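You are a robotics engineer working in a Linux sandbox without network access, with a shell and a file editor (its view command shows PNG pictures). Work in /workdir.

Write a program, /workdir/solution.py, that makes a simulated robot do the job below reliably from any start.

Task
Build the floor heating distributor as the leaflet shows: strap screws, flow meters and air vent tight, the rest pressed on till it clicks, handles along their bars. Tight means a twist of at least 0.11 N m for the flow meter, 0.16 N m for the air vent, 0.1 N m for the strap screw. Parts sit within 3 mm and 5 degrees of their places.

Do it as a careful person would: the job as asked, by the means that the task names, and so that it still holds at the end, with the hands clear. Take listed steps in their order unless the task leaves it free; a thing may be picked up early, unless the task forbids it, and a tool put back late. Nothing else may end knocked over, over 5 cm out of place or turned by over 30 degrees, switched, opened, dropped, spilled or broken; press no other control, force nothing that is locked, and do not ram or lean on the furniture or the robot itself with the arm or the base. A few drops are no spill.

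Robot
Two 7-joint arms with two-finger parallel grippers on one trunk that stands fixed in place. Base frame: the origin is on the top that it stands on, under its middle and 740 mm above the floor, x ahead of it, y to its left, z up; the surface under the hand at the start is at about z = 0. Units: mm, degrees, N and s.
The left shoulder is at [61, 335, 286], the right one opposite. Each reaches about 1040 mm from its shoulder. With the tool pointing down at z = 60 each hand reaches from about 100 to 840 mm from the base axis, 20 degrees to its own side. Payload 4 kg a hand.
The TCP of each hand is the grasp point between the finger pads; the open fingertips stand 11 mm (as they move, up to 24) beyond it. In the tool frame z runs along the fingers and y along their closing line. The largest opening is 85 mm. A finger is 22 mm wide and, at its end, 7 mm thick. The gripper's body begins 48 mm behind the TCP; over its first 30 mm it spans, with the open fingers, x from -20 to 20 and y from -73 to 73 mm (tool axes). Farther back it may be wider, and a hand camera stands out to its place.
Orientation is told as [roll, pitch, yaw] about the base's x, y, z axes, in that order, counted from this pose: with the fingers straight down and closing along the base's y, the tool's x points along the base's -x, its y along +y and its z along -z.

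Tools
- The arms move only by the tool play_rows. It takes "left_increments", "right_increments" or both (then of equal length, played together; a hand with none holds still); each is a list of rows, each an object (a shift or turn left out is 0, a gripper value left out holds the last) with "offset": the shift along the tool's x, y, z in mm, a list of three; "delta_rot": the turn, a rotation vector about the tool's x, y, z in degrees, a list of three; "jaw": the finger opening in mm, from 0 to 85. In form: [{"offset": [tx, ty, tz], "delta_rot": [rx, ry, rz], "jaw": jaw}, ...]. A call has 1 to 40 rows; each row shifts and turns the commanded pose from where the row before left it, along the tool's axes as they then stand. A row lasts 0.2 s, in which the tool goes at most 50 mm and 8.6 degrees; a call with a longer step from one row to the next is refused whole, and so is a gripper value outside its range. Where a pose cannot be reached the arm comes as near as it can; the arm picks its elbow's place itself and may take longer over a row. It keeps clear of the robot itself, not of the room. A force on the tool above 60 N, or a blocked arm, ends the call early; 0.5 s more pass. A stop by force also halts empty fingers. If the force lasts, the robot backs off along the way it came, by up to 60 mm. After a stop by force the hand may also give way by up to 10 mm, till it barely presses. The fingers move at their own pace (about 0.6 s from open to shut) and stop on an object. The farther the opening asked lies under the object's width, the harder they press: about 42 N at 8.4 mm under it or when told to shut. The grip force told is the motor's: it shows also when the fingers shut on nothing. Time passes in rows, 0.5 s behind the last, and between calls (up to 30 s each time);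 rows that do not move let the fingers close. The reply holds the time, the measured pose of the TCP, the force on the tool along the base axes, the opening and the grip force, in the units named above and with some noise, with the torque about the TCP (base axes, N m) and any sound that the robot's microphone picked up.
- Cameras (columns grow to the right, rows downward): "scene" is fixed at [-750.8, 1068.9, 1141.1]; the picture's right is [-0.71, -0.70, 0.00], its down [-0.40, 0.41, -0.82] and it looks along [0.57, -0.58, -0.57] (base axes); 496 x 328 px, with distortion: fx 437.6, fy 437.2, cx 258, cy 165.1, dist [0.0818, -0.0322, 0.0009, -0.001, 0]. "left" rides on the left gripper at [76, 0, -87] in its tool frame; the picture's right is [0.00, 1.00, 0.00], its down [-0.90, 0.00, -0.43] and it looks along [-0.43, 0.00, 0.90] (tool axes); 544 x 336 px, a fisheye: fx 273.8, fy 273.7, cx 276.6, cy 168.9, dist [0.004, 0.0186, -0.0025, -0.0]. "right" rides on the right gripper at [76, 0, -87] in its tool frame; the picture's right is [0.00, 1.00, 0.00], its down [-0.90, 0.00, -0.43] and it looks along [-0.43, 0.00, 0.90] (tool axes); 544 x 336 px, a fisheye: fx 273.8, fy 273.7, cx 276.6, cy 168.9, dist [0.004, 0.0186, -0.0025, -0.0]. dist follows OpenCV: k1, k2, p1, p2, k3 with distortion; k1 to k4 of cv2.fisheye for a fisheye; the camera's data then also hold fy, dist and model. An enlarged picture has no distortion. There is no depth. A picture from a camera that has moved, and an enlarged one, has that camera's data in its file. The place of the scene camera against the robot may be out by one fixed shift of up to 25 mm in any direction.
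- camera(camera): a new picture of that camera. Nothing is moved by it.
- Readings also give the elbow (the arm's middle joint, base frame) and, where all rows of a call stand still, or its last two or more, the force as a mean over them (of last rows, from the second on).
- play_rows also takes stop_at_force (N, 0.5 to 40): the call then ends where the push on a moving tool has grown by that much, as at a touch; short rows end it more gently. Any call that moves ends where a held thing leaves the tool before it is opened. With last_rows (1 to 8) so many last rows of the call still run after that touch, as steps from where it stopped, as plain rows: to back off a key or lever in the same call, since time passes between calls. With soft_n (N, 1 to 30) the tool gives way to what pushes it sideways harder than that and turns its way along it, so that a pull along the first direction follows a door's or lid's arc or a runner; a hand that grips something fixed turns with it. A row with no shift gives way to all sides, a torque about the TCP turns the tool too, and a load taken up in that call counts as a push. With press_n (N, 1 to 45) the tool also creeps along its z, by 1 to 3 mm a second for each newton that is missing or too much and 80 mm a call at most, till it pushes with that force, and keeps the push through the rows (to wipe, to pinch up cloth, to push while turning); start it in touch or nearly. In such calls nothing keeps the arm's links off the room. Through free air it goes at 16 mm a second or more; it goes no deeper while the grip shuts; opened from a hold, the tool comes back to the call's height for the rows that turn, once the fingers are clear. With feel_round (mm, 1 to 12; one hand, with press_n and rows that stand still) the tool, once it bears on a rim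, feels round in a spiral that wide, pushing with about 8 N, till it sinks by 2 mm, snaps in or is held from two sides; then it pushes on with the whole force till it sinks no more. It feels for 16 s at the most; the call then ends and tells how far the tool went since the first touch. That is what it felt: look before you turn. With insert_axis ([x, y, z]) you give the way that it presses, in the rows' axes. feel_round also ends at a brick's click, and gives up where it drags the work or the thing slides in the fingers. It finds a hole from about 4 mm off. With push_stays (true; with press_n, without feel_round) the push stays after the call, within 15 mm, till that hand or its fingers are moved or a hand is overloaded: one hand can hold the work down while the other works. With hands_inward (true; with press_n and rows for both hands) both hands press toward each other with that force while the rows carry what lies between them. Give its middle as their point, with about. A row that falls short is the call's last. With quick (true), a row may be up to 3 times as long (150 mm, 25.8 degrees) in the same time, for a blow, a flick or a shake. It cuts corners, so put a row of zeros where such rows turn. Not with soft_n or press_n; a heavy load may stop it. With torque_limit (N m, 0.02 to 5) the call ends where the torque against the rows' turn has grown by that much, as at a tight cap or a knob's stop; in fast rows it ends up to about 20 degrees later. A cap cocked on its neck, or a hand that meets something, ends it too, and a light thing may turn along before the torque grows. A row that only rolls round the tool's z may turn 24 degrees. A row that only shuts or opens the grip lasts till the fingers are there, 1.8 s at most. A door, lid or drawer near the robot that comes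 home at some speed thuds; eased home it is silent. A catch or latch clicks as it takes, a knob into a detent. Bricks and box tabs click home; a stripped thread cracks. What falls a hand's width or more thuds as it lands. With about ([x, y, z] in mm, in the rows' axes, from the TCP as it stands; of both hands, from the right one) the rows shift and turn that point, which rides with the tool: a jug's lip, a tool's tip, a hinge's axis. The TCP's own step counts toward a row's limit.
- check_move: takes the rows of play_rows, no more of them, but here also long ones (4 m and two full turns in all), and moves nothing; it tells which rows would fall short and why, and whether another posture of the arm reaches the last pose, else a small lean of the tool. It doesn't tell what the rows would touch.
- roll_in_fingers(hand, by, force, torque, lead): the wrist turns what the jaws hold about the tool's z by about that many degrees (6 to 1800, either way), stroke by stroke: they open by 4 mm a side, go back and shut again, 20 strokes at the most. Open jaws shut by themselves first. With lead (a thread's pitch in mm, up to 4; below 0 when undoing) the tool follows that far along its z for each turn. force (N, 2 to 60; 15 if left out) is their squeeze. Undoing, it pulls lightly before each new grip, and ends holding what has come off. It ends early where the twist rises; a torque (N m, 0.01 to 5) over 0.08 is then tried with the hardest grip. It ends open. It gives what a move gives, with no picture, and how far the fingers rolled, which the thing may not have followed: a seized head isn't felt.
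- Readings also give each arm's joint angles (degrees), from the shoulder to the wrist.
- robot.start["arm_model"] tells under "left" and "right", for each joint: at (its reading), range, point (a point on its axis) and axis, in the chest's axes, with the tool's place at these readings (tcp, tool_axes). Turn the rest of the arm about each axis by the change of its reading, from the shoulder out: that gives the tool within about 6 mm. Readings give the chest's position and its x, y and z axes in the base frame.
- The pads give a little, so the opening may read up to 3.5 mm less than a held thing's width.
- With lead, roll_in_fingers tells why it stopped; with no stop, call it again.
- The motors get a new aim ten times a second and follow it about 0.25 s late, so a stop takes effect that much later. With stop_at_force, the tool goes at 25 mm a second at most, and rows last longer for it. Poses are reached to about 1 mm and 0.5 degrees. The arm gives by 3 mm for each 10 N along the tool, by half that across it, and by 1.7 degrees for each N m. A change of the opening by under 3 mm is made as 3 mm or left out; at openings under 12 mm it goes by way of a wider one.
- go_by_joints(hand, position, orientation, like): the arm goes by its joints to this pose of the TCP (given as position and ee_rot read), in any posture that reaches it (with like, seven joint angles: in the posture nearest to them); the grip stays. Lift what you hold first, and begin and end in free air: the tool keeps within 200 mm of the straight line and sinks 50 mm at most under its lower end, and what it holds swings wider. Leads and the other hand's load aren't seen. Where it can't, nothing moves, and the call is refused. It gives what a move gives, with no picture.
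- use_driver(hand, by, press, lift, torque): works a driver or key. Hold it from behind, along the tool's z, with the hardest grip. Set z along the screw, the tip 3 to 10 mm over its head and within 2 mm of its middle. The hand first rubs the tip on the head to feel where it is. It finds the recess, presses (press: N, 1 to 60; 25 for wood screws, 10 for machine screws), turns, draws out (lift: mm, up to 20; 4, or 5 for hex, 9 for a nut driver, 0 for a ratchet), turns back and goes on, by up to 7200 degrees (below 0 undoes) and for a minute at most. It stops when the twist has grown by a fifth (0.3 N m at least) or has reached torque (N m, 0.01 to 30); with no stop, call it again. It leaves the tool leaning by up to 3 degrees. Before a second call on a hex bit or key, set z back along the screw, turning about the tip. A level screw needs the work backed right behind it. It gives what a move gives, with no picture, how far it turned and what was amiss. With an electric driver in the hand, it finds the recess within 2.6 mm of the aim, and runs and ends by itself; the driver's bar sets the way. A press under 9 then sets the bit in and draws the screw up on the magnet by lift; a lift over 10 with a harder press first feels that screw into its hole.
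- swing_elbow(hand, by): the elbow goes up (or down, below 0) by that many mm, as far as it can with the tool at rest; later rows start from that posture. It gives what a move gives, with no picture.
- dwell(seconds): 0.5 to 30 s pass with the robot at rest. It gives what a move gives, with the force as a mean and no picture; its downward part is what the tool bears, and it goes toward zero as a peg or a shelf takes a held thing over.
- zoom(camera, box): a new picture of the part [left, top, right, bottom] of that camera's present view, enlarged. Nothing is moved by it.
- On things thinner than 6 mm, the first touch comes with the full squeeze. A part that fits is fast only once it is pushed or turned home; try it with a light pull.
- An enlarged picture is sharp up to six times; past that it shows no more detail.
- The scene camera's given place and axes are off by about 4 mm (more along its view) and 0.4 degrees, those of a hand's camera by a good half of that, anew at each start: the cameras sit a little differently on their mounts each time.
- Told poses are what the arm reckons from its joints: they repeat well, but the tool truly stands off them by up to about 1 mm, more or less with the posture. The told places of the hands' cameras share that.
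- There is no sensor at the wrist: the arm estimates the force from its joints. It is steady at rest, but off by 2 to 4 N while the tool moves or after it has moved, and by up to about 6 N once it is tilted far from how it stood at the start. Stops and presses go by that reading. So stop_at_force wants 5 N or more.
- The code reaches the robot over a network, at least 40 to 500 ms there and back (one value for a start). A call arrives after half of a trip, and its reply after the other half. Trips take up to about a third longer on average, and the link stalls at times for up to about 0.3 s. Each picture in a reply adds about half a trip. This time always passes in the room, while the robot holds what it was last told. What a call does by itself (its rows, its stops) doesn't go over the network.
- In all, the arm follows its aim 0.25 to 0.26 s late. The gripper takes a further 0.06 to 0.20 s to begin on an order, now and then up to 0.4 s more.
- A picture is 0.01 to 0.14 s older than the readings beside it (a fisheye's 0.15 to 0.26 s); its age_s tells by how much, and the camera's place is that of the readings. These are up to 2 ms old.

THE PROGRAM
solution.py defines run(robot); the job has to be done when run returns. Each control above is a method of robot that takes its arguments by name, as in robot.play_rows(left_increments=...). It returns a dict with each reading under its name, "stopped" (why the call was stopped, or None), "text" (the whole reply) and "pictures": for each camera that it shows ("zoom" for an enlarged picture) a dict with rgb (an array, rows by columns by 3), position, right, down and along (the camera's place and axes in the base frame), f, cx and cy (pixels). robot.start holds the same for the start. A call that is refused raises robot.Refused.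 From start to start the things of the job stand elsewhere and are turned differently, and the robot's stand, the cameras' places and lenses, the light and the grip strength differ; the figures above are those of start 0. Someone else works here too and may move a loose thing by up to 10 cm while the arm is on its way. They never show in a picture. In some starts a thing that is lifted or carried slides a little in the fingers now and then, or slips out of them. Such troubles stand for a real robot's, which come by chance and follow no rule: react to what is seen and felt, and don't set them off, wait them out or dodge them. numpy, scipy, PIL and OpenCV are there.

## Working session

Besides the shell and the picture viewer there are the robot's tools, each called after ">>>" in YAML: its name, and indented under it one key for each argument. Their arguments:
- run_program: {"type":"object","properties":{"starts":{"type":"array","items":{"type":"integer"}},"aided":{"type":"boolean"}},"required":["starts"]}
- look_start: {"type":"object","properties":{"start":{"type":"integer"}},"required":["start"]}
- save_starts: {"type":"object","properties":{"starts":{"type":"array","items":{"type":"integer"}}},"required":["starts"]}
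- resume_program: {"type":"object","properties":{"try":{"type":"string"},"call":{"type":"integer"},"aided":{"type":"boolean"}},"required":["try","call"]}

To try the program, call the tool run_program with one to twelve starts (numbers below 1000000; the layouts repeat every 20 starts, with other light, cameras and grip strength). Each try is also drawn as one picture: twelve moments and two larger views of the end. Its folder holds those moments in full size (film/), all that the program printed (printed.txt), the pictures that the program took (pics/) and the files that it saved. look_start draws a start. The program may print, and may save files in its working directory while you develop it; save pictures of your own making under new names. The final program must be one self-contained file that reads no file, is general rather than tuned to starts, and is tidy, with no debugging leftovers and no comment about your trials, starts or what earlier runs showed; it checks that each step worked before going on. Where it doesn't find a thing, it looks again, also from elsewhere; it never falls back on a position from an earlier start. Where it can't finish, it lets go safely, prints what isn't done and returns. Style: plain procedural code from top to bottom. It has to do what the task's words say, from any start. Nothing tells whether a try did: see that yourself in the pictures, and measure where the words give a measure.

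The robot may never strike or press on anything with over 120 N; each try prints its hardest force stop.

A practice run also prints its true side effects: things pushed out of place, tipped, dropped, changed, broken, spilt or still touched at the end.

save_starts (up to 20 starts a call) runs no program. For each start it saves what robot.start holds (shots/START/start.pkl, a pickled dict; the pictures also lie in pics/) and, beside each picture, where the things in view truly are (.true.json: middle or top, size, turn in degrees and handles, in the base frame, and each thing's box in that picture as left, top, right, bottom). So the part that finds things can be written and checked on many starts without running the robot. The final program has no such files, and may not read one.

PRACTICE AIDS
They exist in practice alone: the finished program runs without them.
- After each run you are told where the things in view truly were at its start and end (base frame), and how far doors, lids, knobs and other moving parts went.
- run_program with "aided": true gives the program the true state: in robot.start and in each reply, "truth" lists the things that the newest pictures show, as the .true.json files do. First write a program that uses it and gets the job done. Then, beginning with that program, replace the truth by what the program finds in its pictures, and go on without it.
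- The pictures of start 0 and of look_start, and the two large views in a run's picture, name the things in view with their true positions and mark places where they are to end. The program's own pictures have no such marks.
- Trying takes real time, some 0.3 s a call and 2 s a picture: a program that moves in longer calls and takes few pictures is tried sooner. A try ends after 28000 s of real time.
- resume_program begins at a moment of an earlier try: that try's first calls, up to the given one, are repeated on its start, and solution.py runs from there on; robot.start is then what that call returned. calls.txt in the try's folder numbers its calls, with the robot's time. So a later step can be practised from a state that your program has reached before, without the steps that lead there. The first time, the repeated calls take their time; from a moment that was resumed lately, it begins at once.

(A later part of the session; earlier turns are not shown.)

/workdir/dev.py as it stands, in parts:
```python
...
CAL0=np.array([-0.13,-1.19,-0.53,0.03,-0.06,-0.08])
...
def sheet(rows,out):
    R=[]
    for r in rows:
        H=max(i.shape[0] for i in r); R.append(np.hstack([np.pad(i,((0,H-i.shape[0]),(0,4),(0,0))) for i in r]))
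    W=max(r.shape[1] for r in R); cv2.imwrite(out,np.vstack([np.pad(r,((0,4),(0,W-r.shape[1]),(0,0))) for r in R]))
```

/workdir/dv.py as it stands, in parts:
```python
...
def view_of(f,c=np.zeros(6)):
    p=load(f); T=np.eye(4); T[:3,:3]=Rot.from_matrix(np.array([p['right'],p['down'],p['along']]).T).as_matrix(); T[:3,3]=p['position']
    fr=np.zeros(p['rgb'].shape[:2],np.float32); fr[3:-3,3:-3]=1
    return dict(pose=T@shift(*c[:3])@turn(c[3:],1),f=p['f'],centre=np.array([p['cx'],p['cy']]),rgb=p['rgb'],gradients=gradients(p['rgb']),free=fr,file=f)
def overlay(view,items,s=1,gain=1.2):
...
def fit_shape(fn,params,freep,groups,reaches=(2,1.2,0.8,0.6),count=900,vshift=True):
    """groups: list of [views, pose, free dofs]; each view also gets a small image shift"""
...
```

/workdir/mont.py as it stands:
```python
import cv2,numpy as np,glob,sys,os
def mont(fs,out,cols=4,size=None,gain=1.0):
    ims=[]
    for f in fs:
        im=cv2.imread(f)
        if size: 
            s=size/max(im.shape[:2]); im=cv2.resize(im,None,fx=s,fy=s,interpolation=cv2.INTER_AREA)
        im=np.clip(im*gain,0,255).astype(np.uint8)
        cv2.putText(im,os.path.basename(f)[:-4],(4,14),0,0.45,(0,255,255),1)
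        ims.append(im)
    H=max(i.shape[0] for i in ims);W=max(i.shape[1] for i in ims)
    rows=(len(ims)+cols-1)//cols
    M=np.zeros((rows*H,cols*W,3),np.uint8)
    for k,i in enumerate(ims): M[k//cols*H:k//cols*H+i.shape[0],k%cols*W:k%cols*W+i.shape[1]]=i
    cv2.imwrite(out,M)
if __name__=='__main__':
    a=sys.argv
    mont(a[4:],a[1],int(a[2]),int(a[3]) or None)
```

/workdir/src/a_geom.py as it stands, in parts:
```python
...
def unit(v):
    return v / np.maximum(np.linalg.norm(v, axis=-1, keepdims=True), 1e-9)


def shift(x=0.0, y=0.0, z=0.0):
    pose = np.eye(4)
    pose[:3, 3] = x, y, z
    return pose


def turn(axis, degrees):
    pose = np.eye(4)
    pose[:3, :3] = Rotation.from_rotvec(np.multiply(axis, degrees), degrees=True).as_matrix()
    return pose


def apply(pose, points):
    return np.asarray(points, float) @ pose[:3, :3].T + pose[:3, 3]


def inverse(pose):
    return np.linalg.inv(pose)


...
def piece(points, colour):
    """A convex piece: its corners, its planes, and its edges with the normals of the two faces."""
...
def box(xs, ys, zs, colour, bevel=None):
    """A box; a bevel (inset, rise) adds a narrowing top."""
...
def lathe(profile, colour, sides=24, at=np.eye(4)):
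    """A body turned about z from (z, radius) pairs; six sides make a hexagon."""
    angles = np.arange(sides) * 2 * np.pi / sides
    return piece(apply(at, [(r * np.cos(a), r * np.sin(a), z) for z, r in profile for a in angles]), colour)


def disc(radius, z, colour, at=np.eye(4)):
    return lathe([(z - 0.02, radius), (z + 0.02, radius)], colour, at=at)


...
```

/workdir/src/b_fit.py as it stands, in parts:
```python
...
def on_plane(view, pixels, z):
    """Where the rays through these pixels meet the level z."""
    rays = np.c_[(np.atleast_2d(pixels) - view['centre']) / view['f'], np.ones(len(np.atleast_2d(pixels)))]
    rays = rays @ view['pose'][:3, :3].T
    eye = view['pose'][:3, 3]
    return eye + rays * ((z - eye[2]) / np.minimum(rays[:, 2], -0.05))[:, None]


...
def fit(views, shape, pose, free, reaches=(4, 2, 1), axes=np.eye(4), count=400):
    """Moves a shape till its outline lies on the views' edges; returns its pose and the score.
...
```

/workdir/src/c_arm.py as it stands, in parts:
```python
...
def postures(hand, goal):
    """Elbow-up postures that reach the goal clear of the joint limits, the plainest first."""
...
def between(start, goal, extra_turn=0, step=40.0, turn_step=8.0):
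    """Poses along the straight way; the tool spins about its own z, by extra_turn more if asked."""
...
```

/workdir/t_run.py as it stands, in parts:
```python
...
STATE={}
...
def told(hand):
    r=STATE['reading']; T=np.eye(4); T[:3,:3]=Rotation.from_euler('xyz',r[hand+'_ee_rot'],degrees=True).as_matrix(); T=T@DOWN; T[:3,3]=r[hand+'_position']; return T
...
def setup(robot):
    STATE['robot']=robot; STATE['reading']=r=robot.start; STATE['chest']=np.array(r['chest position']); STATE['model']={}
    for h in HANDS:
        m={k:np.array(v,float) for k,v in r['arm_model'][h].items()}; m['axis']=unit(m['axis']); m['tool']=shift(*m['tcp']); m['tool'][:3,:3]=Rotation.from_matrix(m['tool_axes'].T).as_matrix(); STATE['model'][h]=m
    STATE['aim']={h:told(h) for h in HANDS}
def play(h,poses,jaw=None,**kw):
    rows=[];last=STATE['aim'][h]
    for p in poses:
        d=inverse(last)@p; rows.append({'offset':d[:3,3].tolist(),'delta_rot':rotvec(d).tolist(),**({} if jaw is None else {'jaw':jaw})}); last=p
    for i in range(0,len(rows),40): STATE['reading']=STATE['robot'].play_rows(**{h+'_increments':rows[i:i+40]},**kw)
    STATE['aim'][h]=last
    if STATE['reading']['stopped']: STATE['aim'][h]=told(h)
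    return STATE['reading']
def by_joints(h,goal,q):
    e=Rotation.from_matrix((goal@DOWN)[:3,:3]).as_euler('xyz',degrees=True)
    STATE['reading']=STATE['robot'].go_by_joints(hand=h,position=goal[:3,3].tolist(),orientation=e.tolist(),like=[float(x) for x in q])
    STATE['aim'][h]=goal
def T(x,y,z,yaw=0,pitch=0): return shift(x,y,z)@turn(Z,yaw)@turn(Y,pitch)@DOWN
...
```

>>> run_program:
  starts: [0]

```text
start 0: the program ran to its end; ended at 110 s after 25 calls; force stops 0; side effects: none; picture: runs/010_start0/film.png
truly, at the start (base frame, mm): flow bar middle [175.0, 99.0, 36.0], turned -61.0 degrees; return bar middle [346.0, -275.0, 42.0], turned 0.0 degrees; bracket strap middle [428.0, 118.0, 8.0], turned -110.0 degrees; bracket strap middle [482.0, -115.0, 8.0], turned 8.0 degrees; flow meter middle [241.0, 284.0, 10.0], turned -1.0 degrees; flow meter middle [315.0, 339.0, 10.0], turned 84.0 degrees; flow meter middle [283.0, 422.0, 10.0], turned -78.0 degrees; lock ring middle [444.0, 500.0, 8.0], turned -90.0 degrees; lock ring middle [306.0, 520.0, 8.0], turned -89.0 degrees; lock ring middle [512.0, 243.0, 8.0], turned -26.0 degrees; valve actuator middle [433.0, -357.0, 20.0], turned 13.0 degrees; valve actuator middle [314.0, -391.0, 20.0], turned -123.0 degrees; valve actuator middle [285.0, -467.0, 20.0], turned -40.0 degrees; red valve handle middle [553.0, 415.0, 11.0], turned 56.0 degrees; blue valve handle middle [235.0, -347.0, 11.0], turned 152.0 degrees; strap screw middle [210.0, 392.0, 4.0], turned 113.0 degrees
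truly, at the end (base frame, mm): flow bar middle [175.0, 99.0, 36.0], turned -61.0 degrees; return bar middle [346.0, -275.0, 42.0], turned 0.0 degrees; bracket strap middle [428.0, 118.0, 8.0], turned -110.0 degrees; bracket strap middle [482.0, -115.0, 8.0], turned 8.0 degrees; flow meter middle [241.0, 284.0, 10.0], turned -1.0 degrees; flow meter middle [315.0, 339.0, 10.0], turned 84.0 degrees; flow meter middle [283.0, 422.0, 10.0], turned -78.0 degrees; lock ring middle [444.0, 500.0, 8.0], turned -90.0 degrees; lock ring middle [306.0, 520.0, 8.0], turned -89.0 degrees; lock ring middle [512.0, 243.0, 8.0], turned -26.0 degrees; valve actuator middle [433.0, -357.0, 20.0], turned 13.0 degrees; valve actuator middle [314.0, -391.0, 20.0], turned -123.0 degrees; valve actuator middle [285.0, -467.0, 20.0], turned -40.0 degrees; red valve handle middle [553.0, 415.0, 11.0], turned 56.0 degrees; blue valve handle middle [235.0, -347.0, 11.0], turned 152.0 degrees; strap screw middle [210.0, 392.0, 4.0], turned 113.0 degrees
] q [-20.9   5.1  11.9 104.2  -5.7  74.4 133.8] pred [-21.   5.  12. 104.  -5.  75. 134.]
right rows 3.8 err [-0.4 -0.6 -0.2] [ 0.2 -0.1  0.1] q [ -8.   37.7  32.3  64.8 -10.9 103.   22.8] pred [ -8.  37.  32.  65. -11. 103.  23.]
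right rows 4.3 err [ 1.8 -1.5  0.9] [-0.2  0.   0.2] q [  76.8   35.5   45.    70.2  -10.    92.7 -121.8] pred [  76.   35.   43.   70.   -9.   92. -123.]
right rows 2.6 err [ 0.5  0.2 -0.2] [0.2 0.  0. ] q [  75.7   16.2   61.5   98.6   -4.    86.  -139.7] pred [  76.   16.   61.   99.   -4.   86. -140.]
right rows 7.5 err [ 1.2 -1.2 -0.3] [0.3 0.  0.2] q [53.7 25.7  5.7 83.5 10.9 79.1 57.3] pred [55. 26.  7. 84. 11. 79. 58.]
right rows 1.8 err [ 0.8 -0.9 -0.3] [ 0.1 -0.1  0.4] q [58.7 10.2 -7.5 94.8  2.8 75.7 68.5] pred [60. 10. -6. 95.  2. 76. 69.]
right rows 3.8 err [-1.9 -1.  -0.7] [0.1 0.2 0.2] q [ 61.9 -28.7  93.9 102.7  12.9  81.9 107.5] pred [ 66. -18. 109. 103.   3.  80. 121.]
right rows 1.6 err [-1.  -0.4 -0.2] [-0.1  0.   0.1] q [ 73.5 -29.1  84.2 110.3   8.3  84.3 115.1] pred [ 74. -29.  84. 110.   8.  84. 115.]
right rows 4.3 err [ 0.2 -0.1 -0.4] [0.1 0.1 0.4] q [ 20.6 -15.9  -8.4 118.4   1.5  74.7 -57.3] pred [ 22. -16.  -7. 118.   2.  75. -57.]
right rows 4.5 err [0.8 0.3 0.1] [-0.2 -0.2  0.2] q [ 51.6 -10.1  15.2 117.1 -17.2  70.2  86.4] pred [ 52. -10.  15. 117. -17.  70.  87.]
right rows 6.6 err [-0.2 -1.3  0.2] [-0.1  0.   0.5] q [  28.3    6.8   27.9  103.    13.2   75.7 -108.5] pred [  27.    7.   26.  103.   14.   76. -109.]
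right rows 3.6 err [ 2.7 -0.5  0.2] [-0.  -0.1  0.5] q [ 52.9   8.   -2.2 107.5  -9.9  63.2 -96.3] pred [ 56.   8.   0. 108. -10.  63. -96.]
right rows 5.1 err [-0.2 -0.6 -0.4] [-0.1 -0.   0.4] q [  14.4   -0.8   36.3  114.4   -5.4   55.5 -153.7] pred [  14.   -1.   36.  114.   -5.   56. -154.]
right rows 4.1 err [-0.8  0.1 -0.7] [ 0.1 -0.1  0.1] q [ 30.1 -14.1  46.3 118.5  17.1  62.2 -33.9] pred [ 27. -13.  44. 118.  16.  62. -32.]
right rows 3.2 err [ 0.2 -0.6  0.1] [-0.   0.1  0.5] q [ 68.3 -12.3  58.  113.6   1.1  60.6  36.8] pred [ 68. -12.  58. 114.   1.  61.  37.]
right rows 5.0 err [ 0.7 -0.6 -0.2] [ 0.2 -0.1  0.4] q [104.1 -18.8  49.1 126.1  28.5  62.3 109.9] pred [104. -19.  49. 126.  29.  62. 110.]
right rows 2.9 err [-1.8 -1.3 -0.5] [-0.3  0.3  0.4] q [ 67.5 -42.5  72.8 112.9  30.2  83.9  90.1] pred [ 68. -43.  73. 113.  31.  84.  90.]
right rows 1.9 err [-0.7 -0.3 -0.9] [-0.1 -0.2  0.4] q [ 40.4 -17.5  20.8 125.2   8.   73.3  35.9] pred [ 49. -19.  27. 125.  10.  74.  33.]
```

```bash
cd /workdir; head -32 runs/010_start0/printed.txt | cut -c1-260
cat >> t_run.py <<'EOF'
CAM=np.eye(4); CAM[:3,:3]=Rotation.from_matrix(np.array([[0,1.,0],[-0.9026,0,-0.4305],[-0.4305,0,0.9026]]).T).as_matrix(); CAM[:3,3]=76,0,-87
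def jump(h,g):
    q=next(postures(h,g),None)
    if q is None: print('no posture',h,g[:3,3]); return False
    by_joints(h,g,q); return True
def zoom_at(h,P,size):
    q=apply(inverse(told(h)@CAM),P); th=np.arctan2(np.hypot(*q[:2]),q[2]); c=np.array([276.6,168.9])+273.8*th*unit(q[:2])
    w=size/2/np.linalg.norm(q)*273.8
    return STATE['robot'].zoom(camera=h,box=[max(0,c[0]-w),max(0,c[1]-w),min(544,c[0]+w),min(336,c[1]+w)])['pictures']['zoom']
def look(h,P,d,yaw,tilt,sizes):
    g=T(0,0,0,yaw,25.5-tilt); g[:3,3]=np.array(P)-(g@CAM)[:3,2]*d-(g@CAM)[:3,3]
    if next(postures(h,g),None) is None: print('skip',P,yaw); return
    a=STATE['aim'][h]
    if a[2,3]<199: play(h,between(a,shift(0,0,200-a[2,3])@a))
    up=shift(0,0,max(0,200-g[2,3]))@g
    if not jump(h,up): return
    play(h,between(up,g)+[g]*2)
    for s in sizes: zoom_at(h,P,s)
def sh(t,h):
    r=STATE['reading']; print(t,r['time'],r[h+'_position'],r[h+'_ee_rot'],'F',r[h+'_ft_force'],'T',r[h+'_wrist_torque'],'w',r[h+'_grip_width'],r[h+'_gripper_force'],extra())
def extra():
    return ' | '.join(l for l in STATE['reading']['text'].split('\n') if not l.startswith(('time','left_','right_','chest','left joints','right joints')))
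def frame(p,z,y):
    z=unit(np.array(z,float)); y=unit(np.array(y,float)-z*(z@y)); F=np.eye(4); F[:3,:3]=np.array([np.cross(y,z),y,z]).T; F[:3,3]=p; return F
EOF
cat src/a_geom.py src/b_fit.py src/c_arm.py t_run.py > solution.py; cat >> solution.py <<'EOF'
def run(robot):
    setup(robot)
    jump('left',T(400,450,350,180))
    for P,s,ys in (([433,-357,20],80,(180,-90,100)),([481,-438,15],70,(180,-90)),([235,-347,11],70,(180,-120,120)),([482,-115,8],170,(30,))):
        for y in ys: look('right',P,220,y,50,[s])
    play('right',between(STATE['aim']['right'],shift(0,0,150)@STATE['aim']['right']))
    jump('right',T(350,-300,300,180))
    for P,s,ys in (([315,339,10],80,(-90,90,170)),([385,410,15],80,(60,150)),([444,500,8],50,(180,90)),([150,408,7],40,(210,150)),([210,392,4],35,(180,230)),([470,345,8],110,(180,90))):
        for y in ys: look('left',P,200,y,50,[s])
    play('left',between(STATE['aim']['left'],shift(0,0,150)@STATE['aim']['left']))
    # handover rehearsal: left holds, right comes along the part's axis
    C=np.array([330.,0,300])
    A=frame(C-15*unit(np.array([0,-1,-1.])),[0,-1,-1],[-1,0,0])
    print('A x',A[:3,0])
    jump('left',A) ; play('left',[A]*4,jaw=6); sh('A','left')
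    for name,yv,jaw in (('perp',[0,1,1],25),('perp2',[0,-1,-1],55),('par',[1,0,0],25)):
        z=unit(np.array([0,1,-1.]))
        B=frame(C-110*z,z,yv)
        if not jump('right',B): continue
        play('right',[B]*4,jaw=jaw); sh(name,'right')
        robot.camera(camera='right'); robot.camera(camera='left')
        for d in (70,55,45,40,37):
            play('right',between(STATE['aim']['right'],frame(C-d*z,z,yv),step=10),stop_at_force=8); sh(str(d)+' got %.1f'%np.linalg.norm(told('right')[:3,3]-C),'right')
        robot.camera(camera='right'); robot.camera(camera='left')
        play('right',between(STATE['aim']['right'],B))
EOF
```

```text
[-11.8   4.9   0.   93.4  -0.   81.6  11.8] 18 8.9 [-5.5  4.8  7.2 93.5 -0.6 81.8 12.5] [400.  400.4 350. ]
[-11.9   4.9   0.   93.4  -0.   81.7  11.9] 18 16.0 [-5.4  4.7  7.2 93.7 -0.7 81.6 12.9] [ 400.2 -399.9  349.9]
time: 16.0
left_position: [400.1, 400.4, 349.8]
left_ee_rot: [0.1, -0.1, -179.7]
left_ft_force: [0.3, -1.0, 0.4]
left_wrist_torque: [0.11, 0.17, -0.11]
left_grip_width: 85.2
left_gripper_force: 0.0
left_joint angles: [-5.5, 4.9, 7.2, 93.5, -0.7, 81.8, 12.5]
left_elbow: [96.0, 338.9, 705.0]
right_position: [400.2, -399.9, 349.9]
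right_ee_rot: [0.0, 0.1, -179.8]
right_ft_force: [2.3, 0.4, -1.4]
right_wrist_torque: [-0.22, 0.21, 0.11]
right_grip_width: 85.2
right_gripper_force: 0.0
right_joint angles: [-5.4, 4.7, 7.2, 93.7, -0.7, 81.6, 12.9]
right_elbow: [94.8, -338.9, 705.2]
chest position: [-0.1, -0.0, 285.9]
chest axes: [[1.0, 0.0, 0.0], [0.0, 1.0, 0.0], [0.0, 0.0, 1.0]]
right rows 5.1 err [-0.2  0.7 -0.6] [ 0.2 -0.2  0. ] q [ 39.5  29.3 -33.6  82.6  26.3  74.   84.1] pred [ 39.  29. -33.  83.  26.  74.  85.]
right rows 4.5 err [ 0.4  0.1 -0.2] [ 0.1  0.1 -0. ] q [ 40.5  31.   -4.6  74.8  -8.1  95.3 -26.3] pred [ 41.  31.  -4.  75.  -8.  96. -26.]
right rows 2.9 err [ 0.2 -0.1  0. ] [ 0.2 -0.1 -0.2] q [ 15.   13.7 -16.2  98.8  14.   71.6  68.3] pred [ 15.  14. -16.  99.  14.  71.  68.]
right rows 6.1 err [ 0.1 -0.3 -0.4] [ 0.2 -0.1  0. ] q [-18.2   3.2  21.5 110.5 -13.   71.6 -62.5] pred [-18.   3.  22. 110. -13.  72. -63.]
right rows 2.5 err [ 0.3  0.6 -0.4] [0.4 0.2 0.2] q [  40.6   25.4   15.8   86.5    6.2   88.9 -148.7] pred [  27.   25.   -5.   86.   12.   90. -156.]
right rows 6.5 err [-1.1 -0.5 -0.3] [-0.3 -0.1  0.2] q [-20.9   5.1  11.9 104.2  -5.7  74.4 133.8] pred [-21.   5.  12. 104.  -5.  75. 134.]
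right rows 3.8 err [-0.4 -0.6 -0.2] [ 0.2 -0.1  0.1] q [ -8.   37.7  32.3  64.8 -10.9 103.   22.8] pred [ -8.  37.  32.  65. -11. 103.  23.]
right rows 4.3 err [ 1.8 -1.5  0.9] [-0.2  0.   0.2] q [  76.8   35.5   45.    70.2  -10.    92.7 -121.8] pred [  76.   35.   43.   70.   -9.   92. -123.]
right rows 2.6 err [ 0.5  0.2 -0.2] [0.2 0.  0. ] q [  75.7   16.2   61.5   98.6   -4.    86.  -139.7] pred [  76.   16.   61.   99.   -4.   86. -140.]
right rows 7.5 err [ 1.2 -1.2 -0.3] [0.3 0.  0.2] q [53.7 25.7  5.7 83.5 10.9 79.1 57.3] pred [55. 26.  7. 84. 11. 79. 58.]
right rows 1.8 err [ 0.8 -0.9 -0.3] [ 0.1 -0.1  0.4] q [58.7 10.2 -7.5 94.8  2.8 75.7 68.5] pred [60. 10. -6. 95.  2. 76. 69.]
```

>>> run_program:
  starts: [0]

```text
start 0: the program ran to its end; ended at 214 s after 116 calls; force stops 0; side effects: none; picture: runs/011_start0/film.png
truly, at the start (base frame, mm): flow bar middle [175.0, 99.0, 36.0], turned -61.0 degrees; return bar middle [346.0, -275.0, 42.0], turned 0.0 degrees; bracket strap middle [428.0, 118.0, 8.0], turned -110.0 degrees; bracket strap middle [482.0, -115.0, 8.0], turned 8.0 degrees; flow meter middle [241.0, 284.0, 10.0], turned -1.0 degrees; flow meter middle [315.0, 339.0, 10.0], turned 84.0 degrees; flow meter middle [283.0, 422.0, 10.0], turned -78.0 degrees; lock ring middle [444.0, 500.0, 8.0], turned -90.0 degrees; lock ring middle [306.0, 520.0, 8.0], turned -89.0 degrees; lock ring middle [512.0, 243.0, 8.0], turned -26.0 degrees; valve actuator middle [433.0, -357.0, 20.0], turned 13.0 degrees; valve actuator middle [314.0, -391.0, 20.0], turned -123.0 degrees; valve actuator middle [285.0, -467.0, 20.0], turned -40.0 degrees; red valve handle middle [553.0, 415.0, 11.0], turned 56.0 degrees; blue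 valve handle middle [235.0, -347.0, 11.0], turned 152.0 degrees; strap screw middle [210.0, 392.0, 4.0], turned 113.0 degrees
truly, at the end (base frame, mm): flow bar middle [175.0, 99.0, 36.0], turned -61.0 degrees; return bar middle [346.0, -275.0, 42.0], turned 0.0 degrees; bracket strap middle [428.0, 118.0, 8.0], turned -110.0 degrees; bracket strap middle [482.0, -115.0, 8.0], turned 8.0 degrees; flow meter middle [241.0, 284.0, 10.0], turned -1.0 degrees; flow meter middle [315.0, 339.0, 10.0], turned 84.0 degrees; flow meter middle [283.0, 422.0, 10.0], turned -78.0 degrees; lock ring middle [444.0, 500.0, 8.0], turned -90.0 degrees; lock ring middle [306.0, 520.0, 8.0], turned -89.0 degrees; lock ring middle [512.0, 243.0, 8.0], turned -26.0 degrees; valve actuator middle [433.0, -357.0, 20.0], turned 13.0 degrees; valve actuator middle [314.0, -391.0, 20.0], turned -123.0 degrees; valve actuator middle [285.0, -467.0, 20.0], turned -40.0 degrees; red valve handle middle [553.0, 415.0, 11.0], turned 56.0 degrees; blue valve handle middle [235.0, -347.0, 11.0], turned 152.0 degrees; strap screw middle [483.0, 306.0, 4.0], turned -45.0 degrees
A x [ 0.         -0.70710678  0.70710678]
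A 184.2 [330.0, 10.6, 310.7] [0.2, 44.8, 90.2] F [-0.9, 0.0, -1.0] T [-0.25, 0.04, -0.05] w 6.5 0.1 
no posture right [330.         -77.78174593 377.78174593]
perp2 189.3 [330.2, -78.0, 377.9] [-45.2, 0.0, -180.0] F [1.4, 0.5, 0.6] T [-0.12, 0.09, 0.09] w 55.2 0.0 
70 got 69.8 192.2 [329.4, -49.4, 349.3] [-45.2, -0.1, -179.9] F [-0.1, 0.0, 0.9] T [-0.06, 0.09, -0.14] w 55.2 0.1 
55 got 55.1 193.6 [329.8, -39.1, 338.8] [-45.2, -0.1, -180.0] F [2.1, -1.6, 0.0] T [0.33, 0.17, 0.15] w 55.2 0.0 
45 got 45.1 194.7 [329.7, -32.4, 331.4] [-45.1, 0.0, -179.9] F [0.3, -0.4, 0.3] T [0.19, -0.04, -0.1] w 55.2 0.1 
40 got 40.4 195.6 [329.7, -28.7, 328.4] [-45.2, 0.0, -180.0] F [-0.4, 0.0, -0.1] T [0.2, 0.08, -0.17] w 55.2 0.2 
37 got 37.0 196.4 [330.0, -26.0, 326.3] [-45.2, -0.1, -180.0] F [0.2, 0.9, -1.1] T [0.03, 0.03, 0.15] w 55.2 0.0 
par 205.4 [329.9, -78.0, 377.8] [0.2, 45.0, -90.1] F [0.0, -0.9, -0.5] T [0.07, -0.02, 0.02] w 25.2 0.0 
70 got 70.2 208.3 [329.3, -50.0, 349.3] [0.1, 45.0, -90.0] F [1.0, -0.8, 1.0] T [-0.04, 0.13, 0.22] w 25.2 0.1 
55 got 54.6 209.6 [329.1, -38.8, 338.4] [0.1, 45.0, -90.1] F [1.7, 0.9, -0.3] T [-0.05, 0.06, 0.23] w 25.2 0.0 
45 got 45.0 210.7 [329.7, -32.1, 331.6] [0.1, 45.0, -90.0] F [1.8, -0.1, -0.3] T [0.01, 0.12, 0.21] w 25.2 0.1 
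40 got 39.9 211.6 [330.2, -28.3, 328.1] [0.1, 45.0, -90.1] F [2.1, -0.6, -0.7] T [0.07, 0.23, 0.44] w 25.2 0.0 
37 got 37.5 212.5 [330.0, -26.7, 326.3] [0.2, 45.0, -90.0] F [2.0, -0.5, -1.4] T [0.29, 0.21, 0.21] w 25.2 0.1
```

```bash
cd /workdir; grep -e skip -e posture runs/011_start0/printed.txt; fs=($(ls runs/011_start0/pics/*zoom.png)); echo ${#fs[@]}; python3 mont.py tmp/a.png 7 280 ${fs[@]}; fs=($(ls runs/011_start0/pics/*{left,right}.png | sort | tail -8)); python3 mont.py tmp/b.png 4 0 ${fs[@]}
```

```text
no posture right [330.         -77.78174593 377.78174593]
22
```

View /workdir/tmp/a.png

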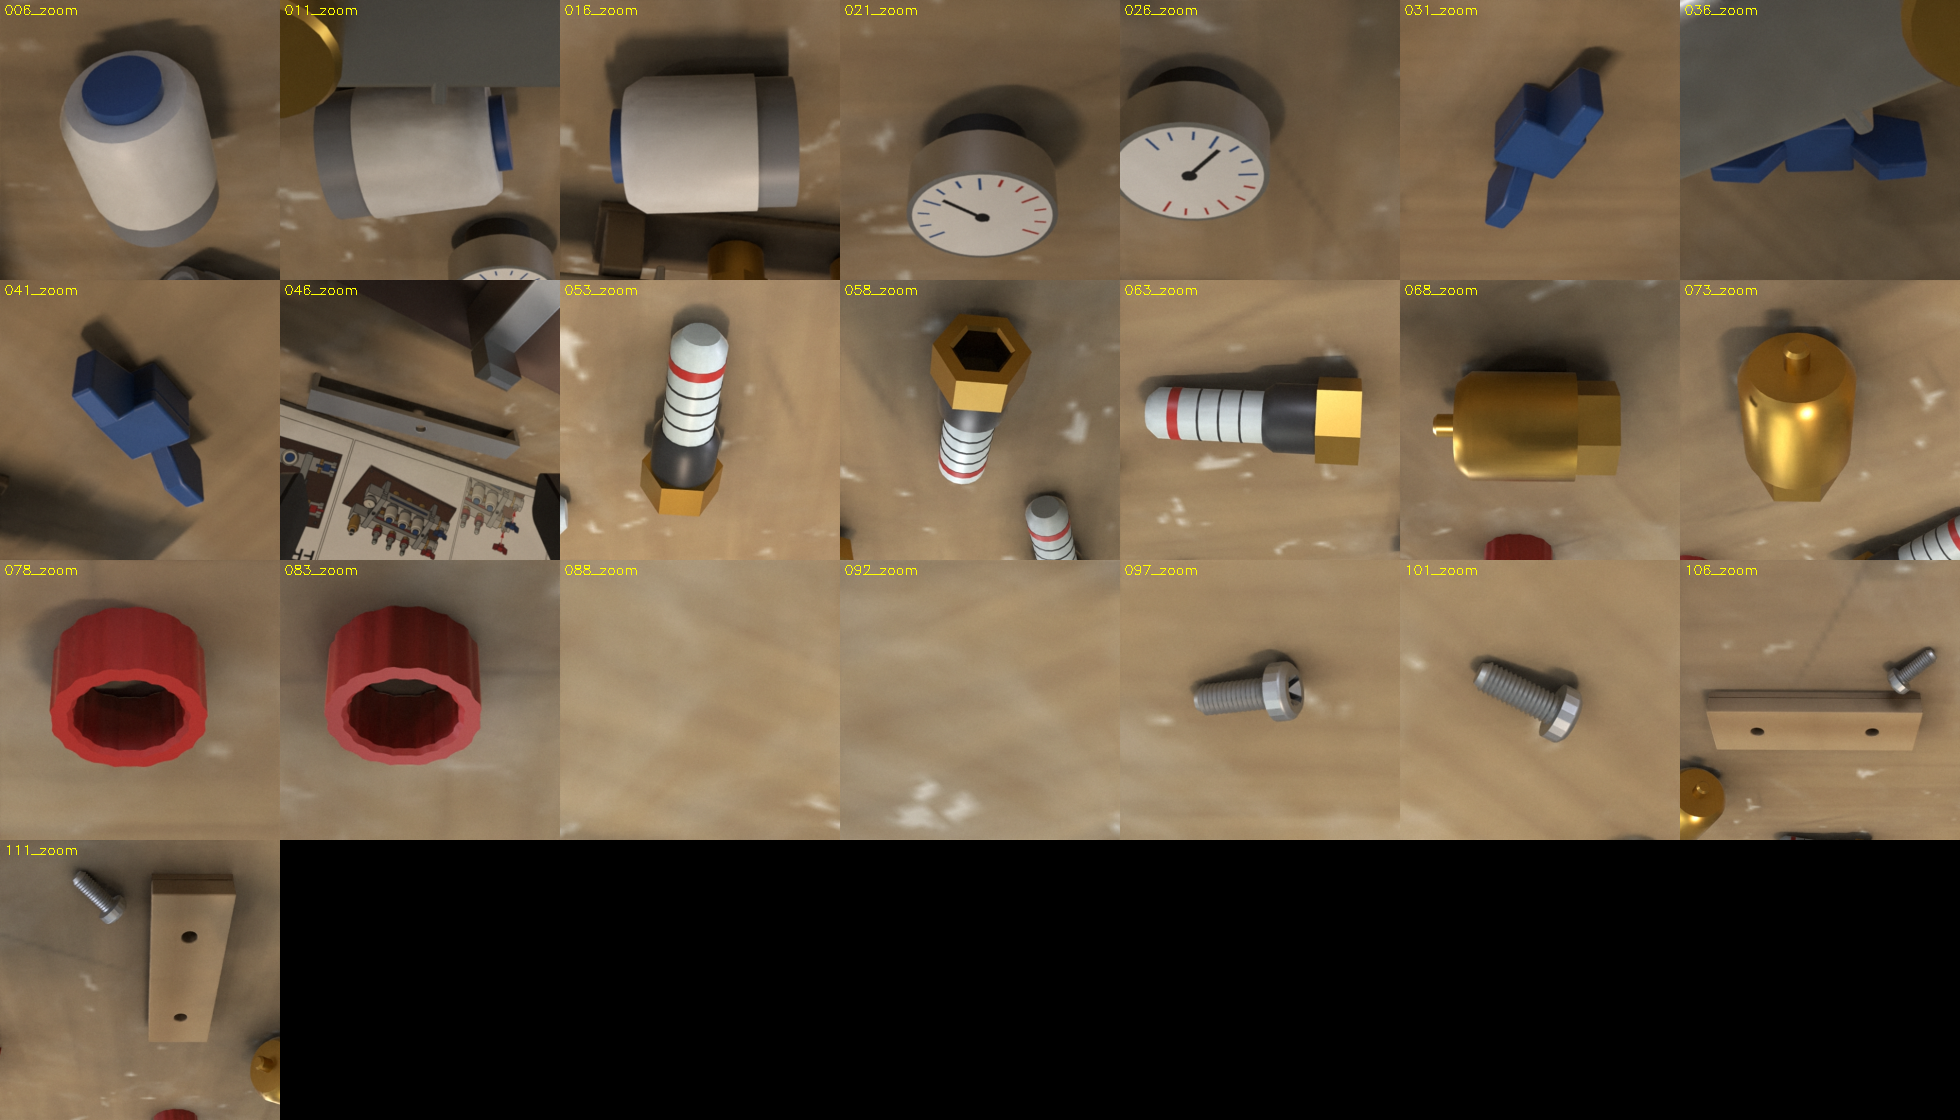

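View /workdir/tmp/b.png

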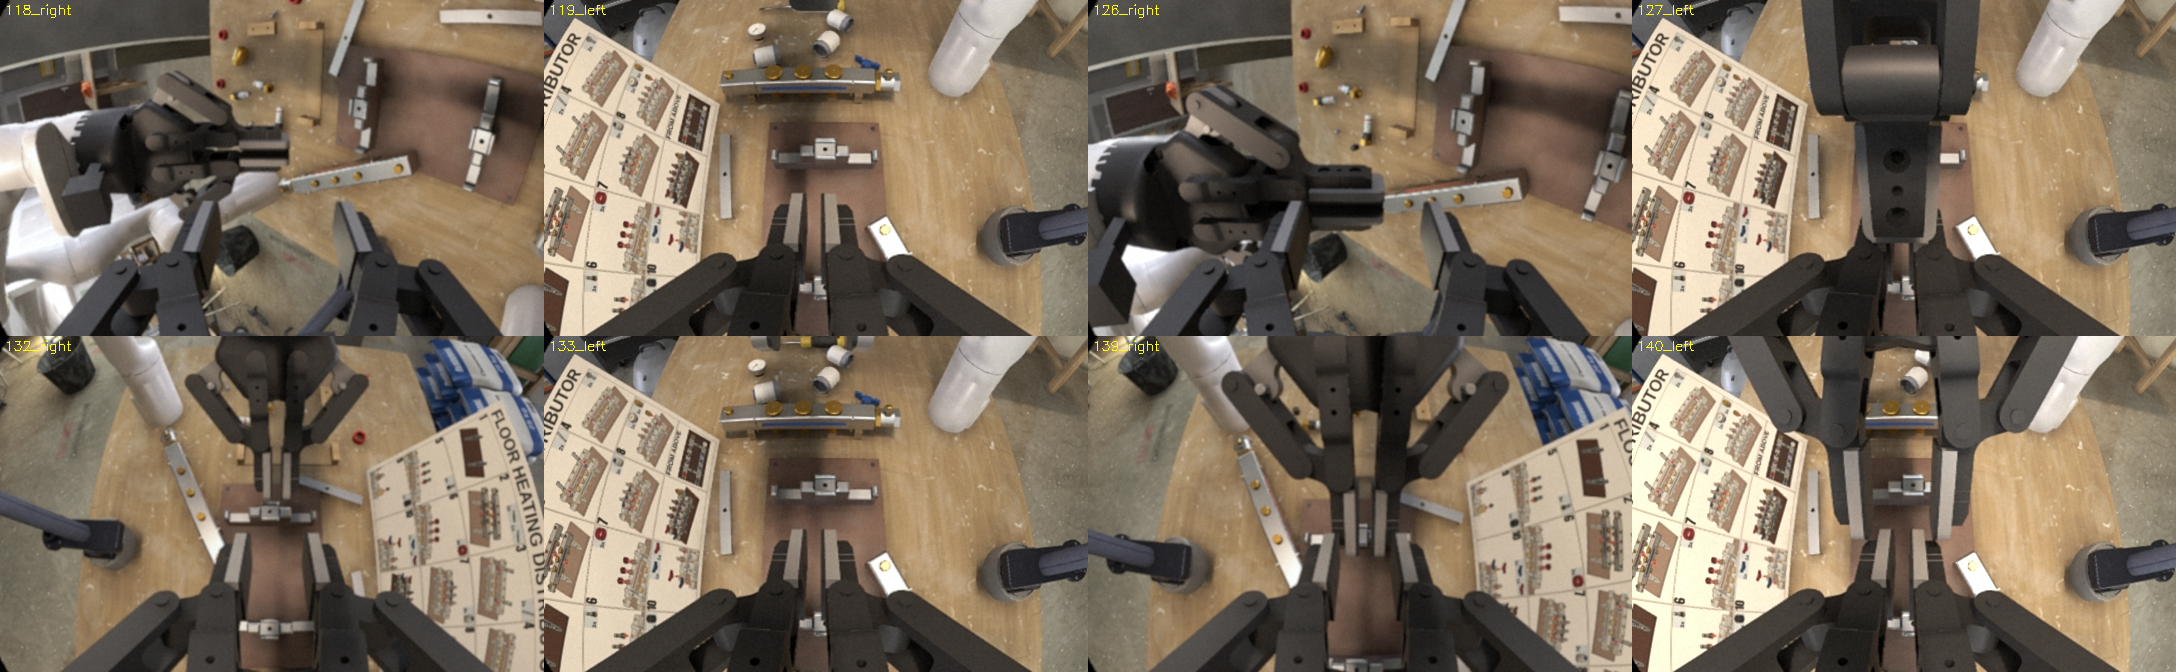

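```bash
cd /workdir; cat > t_shape3.py <<'EOF'
from dv import *
import inspect
a='runs/011_start0/pics/'; b='runs/005_start0/pics/'; c='runs/007_start0/pics/'
def D(fn): return {k:float(v.default) for k,v in inspect.signature(fn).parameters.items()}
def lying(x,y,z,yaw,tilt,L): return shift(x,y,z)@turn(Z,yaw)@turn(Y,tilt)@shift(0,0,-L/2)
def actuator(r0=18.3,z0=12,r1=20,z1=44.5,r2=16.5,z2=49,r3=11,z3=52):
    return [lathe([(0,r0),(z0,r0)],'grey'),lathe([(z0,r1),(z1,r1),(z2,r2)],'white'),lathe([(z2,r3),(z3,r3)],'blue')]
def meter(R=12.7,z0=13,r1=10,z1=24,r2=8,z2=28,r3=7.5,z3=57,r4=4.5,z4=61,s0=51.5,s1=54.5):
    return [lathe([(0,R),(z0,R)],'brass',6,turn(Z,30)),lathe([(z0,r1),(z1,r1),(z2,r2)],'black'),lathe([(z2,r3),(z3,r3),(z4,r4)],'white'),lathe([(s0,r3+.1),(s1,r3+.1)],'red')]
def vent(R=14.4,z0=13,r1=15.5,z1=43,r2=12,z2=47,r3=3.2,z3=53):
    return [lathe([(0,R),(z0,R)],'brass',6,turn(Z,30)),lathe([(z0,r1),(z1,r1),(z2,r2)],'brass'),lathe([(z2,r3),(z3,r3)],'brass')]
def ring(r=14.3,h=15,ri=10.7): return [lathe([(0,r),(h,r)],'red'),disc(ri,h,'any')]
def thermo(r0=12,z0=12,r1=18,z1=26): return [lathe([(0,r0),(z0,r0)],'black'),lathe([(z0,r1),(z1,r1)],'white')]
def screw(r=2.9,L=16,R=5.5,h=3,R2=4,h2=4): return [lathe([(0,r-.7),(1,r),(L,r)],'steel'),lathe([(L,R),(L+h,R),(L+h2,R2)],'steel')]
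def handle(w=8.7,h=14,t=3,x1=27,z0=3,z1=12,x2=18,zt=21):
    return [box((-w,w),(-w,w),(0,h),'blue')]+[piece([(s*x,y,z) for x,z in ((w,z0),(x1,z1),(x1,zt),(x2,zt),(w,h)) for y in (-t,t)],'blue') for s in (-1,1)]
def strap(w=9,L=73,h=15,t=5,lt=3.5,r=3.4): return [box((-w,w),(-L,L),(h-t,h),'steel'),disc(r,h,'any')]+[box((-w,w),(s*(L-lt),s*L),(0,h-t),'steel') for s in (-1,1)]
def centre(f,z):
    v=view_of(f); return on_plane(v,[[272,272]],z)[0]
jobs=[(actuator,[a+'006',a+'011',a+'016'],CAL0,lying(433,-357,20,13,90,52),(0,1,2,5)),
(meter,[a+'053',a+'058',a+'063',b+'084'],None,lying(315,339,10,84,96,61),(0,1,2,3,4,5)),
(vent,[a+'068',a+'073',b+'090'],None,lying(386,408,15.5,-31,90,53),(0,1,2,3,4,5)),
(ring,[a+'078',a+'083',b+'096'],None,shift(444,500,0),(0,1,2)),
(thermo,[a+'021',a+'026',b+'078',c+'104'],CAL0,shift(466,-438,0),(0,1,2)),
(screw,[a+'097',a+'101',b+'114'],None,lying(210,392,4,113,79,20),(0,1,2,3,4,5)),
(handle,[a+'031',a+'036',a+'041',b+'072'],CAL0,shift(235,-347,0)@turn(Z,152),(0,1,2,5)),
(strap,[a+'046',b+'054',b+'060'],CAL0,shift(482,-115,0)@turn(Z,8),(0,1,2,5))]
ims=[]
for fn,fs,cal,pose,free in jobs:
    print(fn.__name__); P=D(fn); vs=[view_of(f+'_zoom.png',np.zeros(6) if cal is None else cal) for f in fs]
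    for v in vs:   # per-view alignment first
        p2,s=fit([v],fn(**P),pose,(0,1),(6,5,4,2,1),axes=v['pose']); print('   off',(p2[:3,3]-pose[:3,3]).round(1),round(s,2))
        v['pose']=shift(*(pose[:3,3]-p2[:3,3]))@v['pose']
    g=[vs,pose,free]
    P=fit_shape(fn,P,list(P),[g],reaches=(2.5,1.5,1.2,0.8,0.6))
    ims+=[cv2.resize(overlay(v,[(fn(**P),g[1])]),None,fx=.7,fy=.7,interpolation=cv2.INTER_AREA) for v in vs[-3:-1]+vs[-1:]][::2]
sheet([ims[:6],ims[6:12],ims[12:]],'tmp/a.png')
EOF
python3 t_shape3.py
```

```text
actuator
   off [-0.7 -0.2  0.8] 0.63
   off [-1.8 -0.3  0.3] 0.44
   off [-2.3 -0.6 -0.1] 0.52
{'r0': 18.95, 'z0': 10.92, 'r1': 20.06, 'z1': 42.71, 'r2': 16.97, 'z2': 47.96, 'r3': 10.9, 'z3': 51.78} score [0.72, 0.59, 0.78]
[ 408.32 -362.47   20.08] [-9.83 89.61  9.83]
meter
   off [-3.3 -0.9  1.1] 0.67
   off [ 1.9 -0.4 -0.5] 0.76
   off [-0.2  1.2  0.5] 0.54
   off [-1.7 -5.4  0. ] 0.54
{'R': 12.76, 'z0': 12.4, 'r1': 10.24, 'z1': 24.55, 'r2': 7.71, 'z2': 27.6, 'r3': 7.7, 'z3': 59.24, 'r4': 5.09, 'z4': 62.33, 's0': 52.14, 's1': 55.08} score [0.81, 0.87, 0.77, 0.8]
[311.66 308.94  13.38] [-68.76  76.86  61.76]
vent
   off [2.1 0.8 2.1] 0.52
   off [4.1 7.3 0.2] 0.34
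   off [1.2 1.3 0. ] 0.42
{'R': 14.11, 'z0': 12.06, 'r1': 16.1, 'z1': 43.01, 'r2': 13.18, 'z2': 46.97, 'r3': 3.52, 'z3': 52.95} score [0.57, 0.71, 0.74]
[363.75 421.39  16.09] [ 24.26  87.42 -24.44]
ring
   off [ 0.5  1.5 -0.7] 0.67
   off [ 2.9 -1.2 -1.4] 0.68
   off [-0.8 -4.2 -0.4] 0.7
{'r': 14.75, 'h': 15.08, 'ri': 11.45} score [0.79, 0.89, 0.79]
[443.97 499.9    0.51] [0. 0. 0.]
thermo
   off [-0.9  0.2  1.1] 0.58
   off [-2.7  0.5 -0.6] 0.36
   off [-2.3 -2.1  0. ] 0.34
   off [-2.6  0.2 -0.4] 0.45
{'r0': 12.57, 'z0': 11.17, 'r1': 18.9, 'z1': 25.49} score [0.63, 0.69, 0.49, 0.74]
[ 466.   -437.52    1.4 ] [0. 0. 0.]
screw
   off [ 0.5  1.6 -0.5] 0.21
   off [-1.3  1.   0.1] 0.27
   off [ 3.5 -0.9  0. ] 0.16
{'r': 3.17, 'L': 16.56, 'R': 3.24, 'h': 3.19, 'R2': 4.58, 'h2': 3.12} score [0.26, 0.31, 0.23]
[213.35 382.75   2.15] [-76.88  54.01  89.2 ]
handle
   off [ 0.1  0.2 -0.2] 0.41
   off [-1.3  1.3 -0.5] 0.25
   off [-0.6 -0.8 -0.5] 0.42
   off [-1.6  0.1  0. ] 0.75
{'w': 8.86, 'h': 11.82, 't': 2.93, 'x1': 25.62, 'z0': 1.29, 'z1': 6.34, 'x2': 14.8, 'zt': 19.35} score [0.73, 0.43, 0.73, 0.81]
[ 235.04 -346.95    2.07] [  0.     0.   152.52]
strap
   off [-0.4  0.3 -0.3] 0.69
   off [-0.9 -0.1 -0. ] 0.82
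   off [-0.2 -0.3 -0.2] 0.65
{'w': 9.23, 'L': 72.82, 'h': 14.15, 't': 3.95, 'lt': 3.32, 'r': 3.35} score [0.8, 0.96, 0.77]
[ 481.96 -114.92    0.57] [0.   0.   7.69]
```

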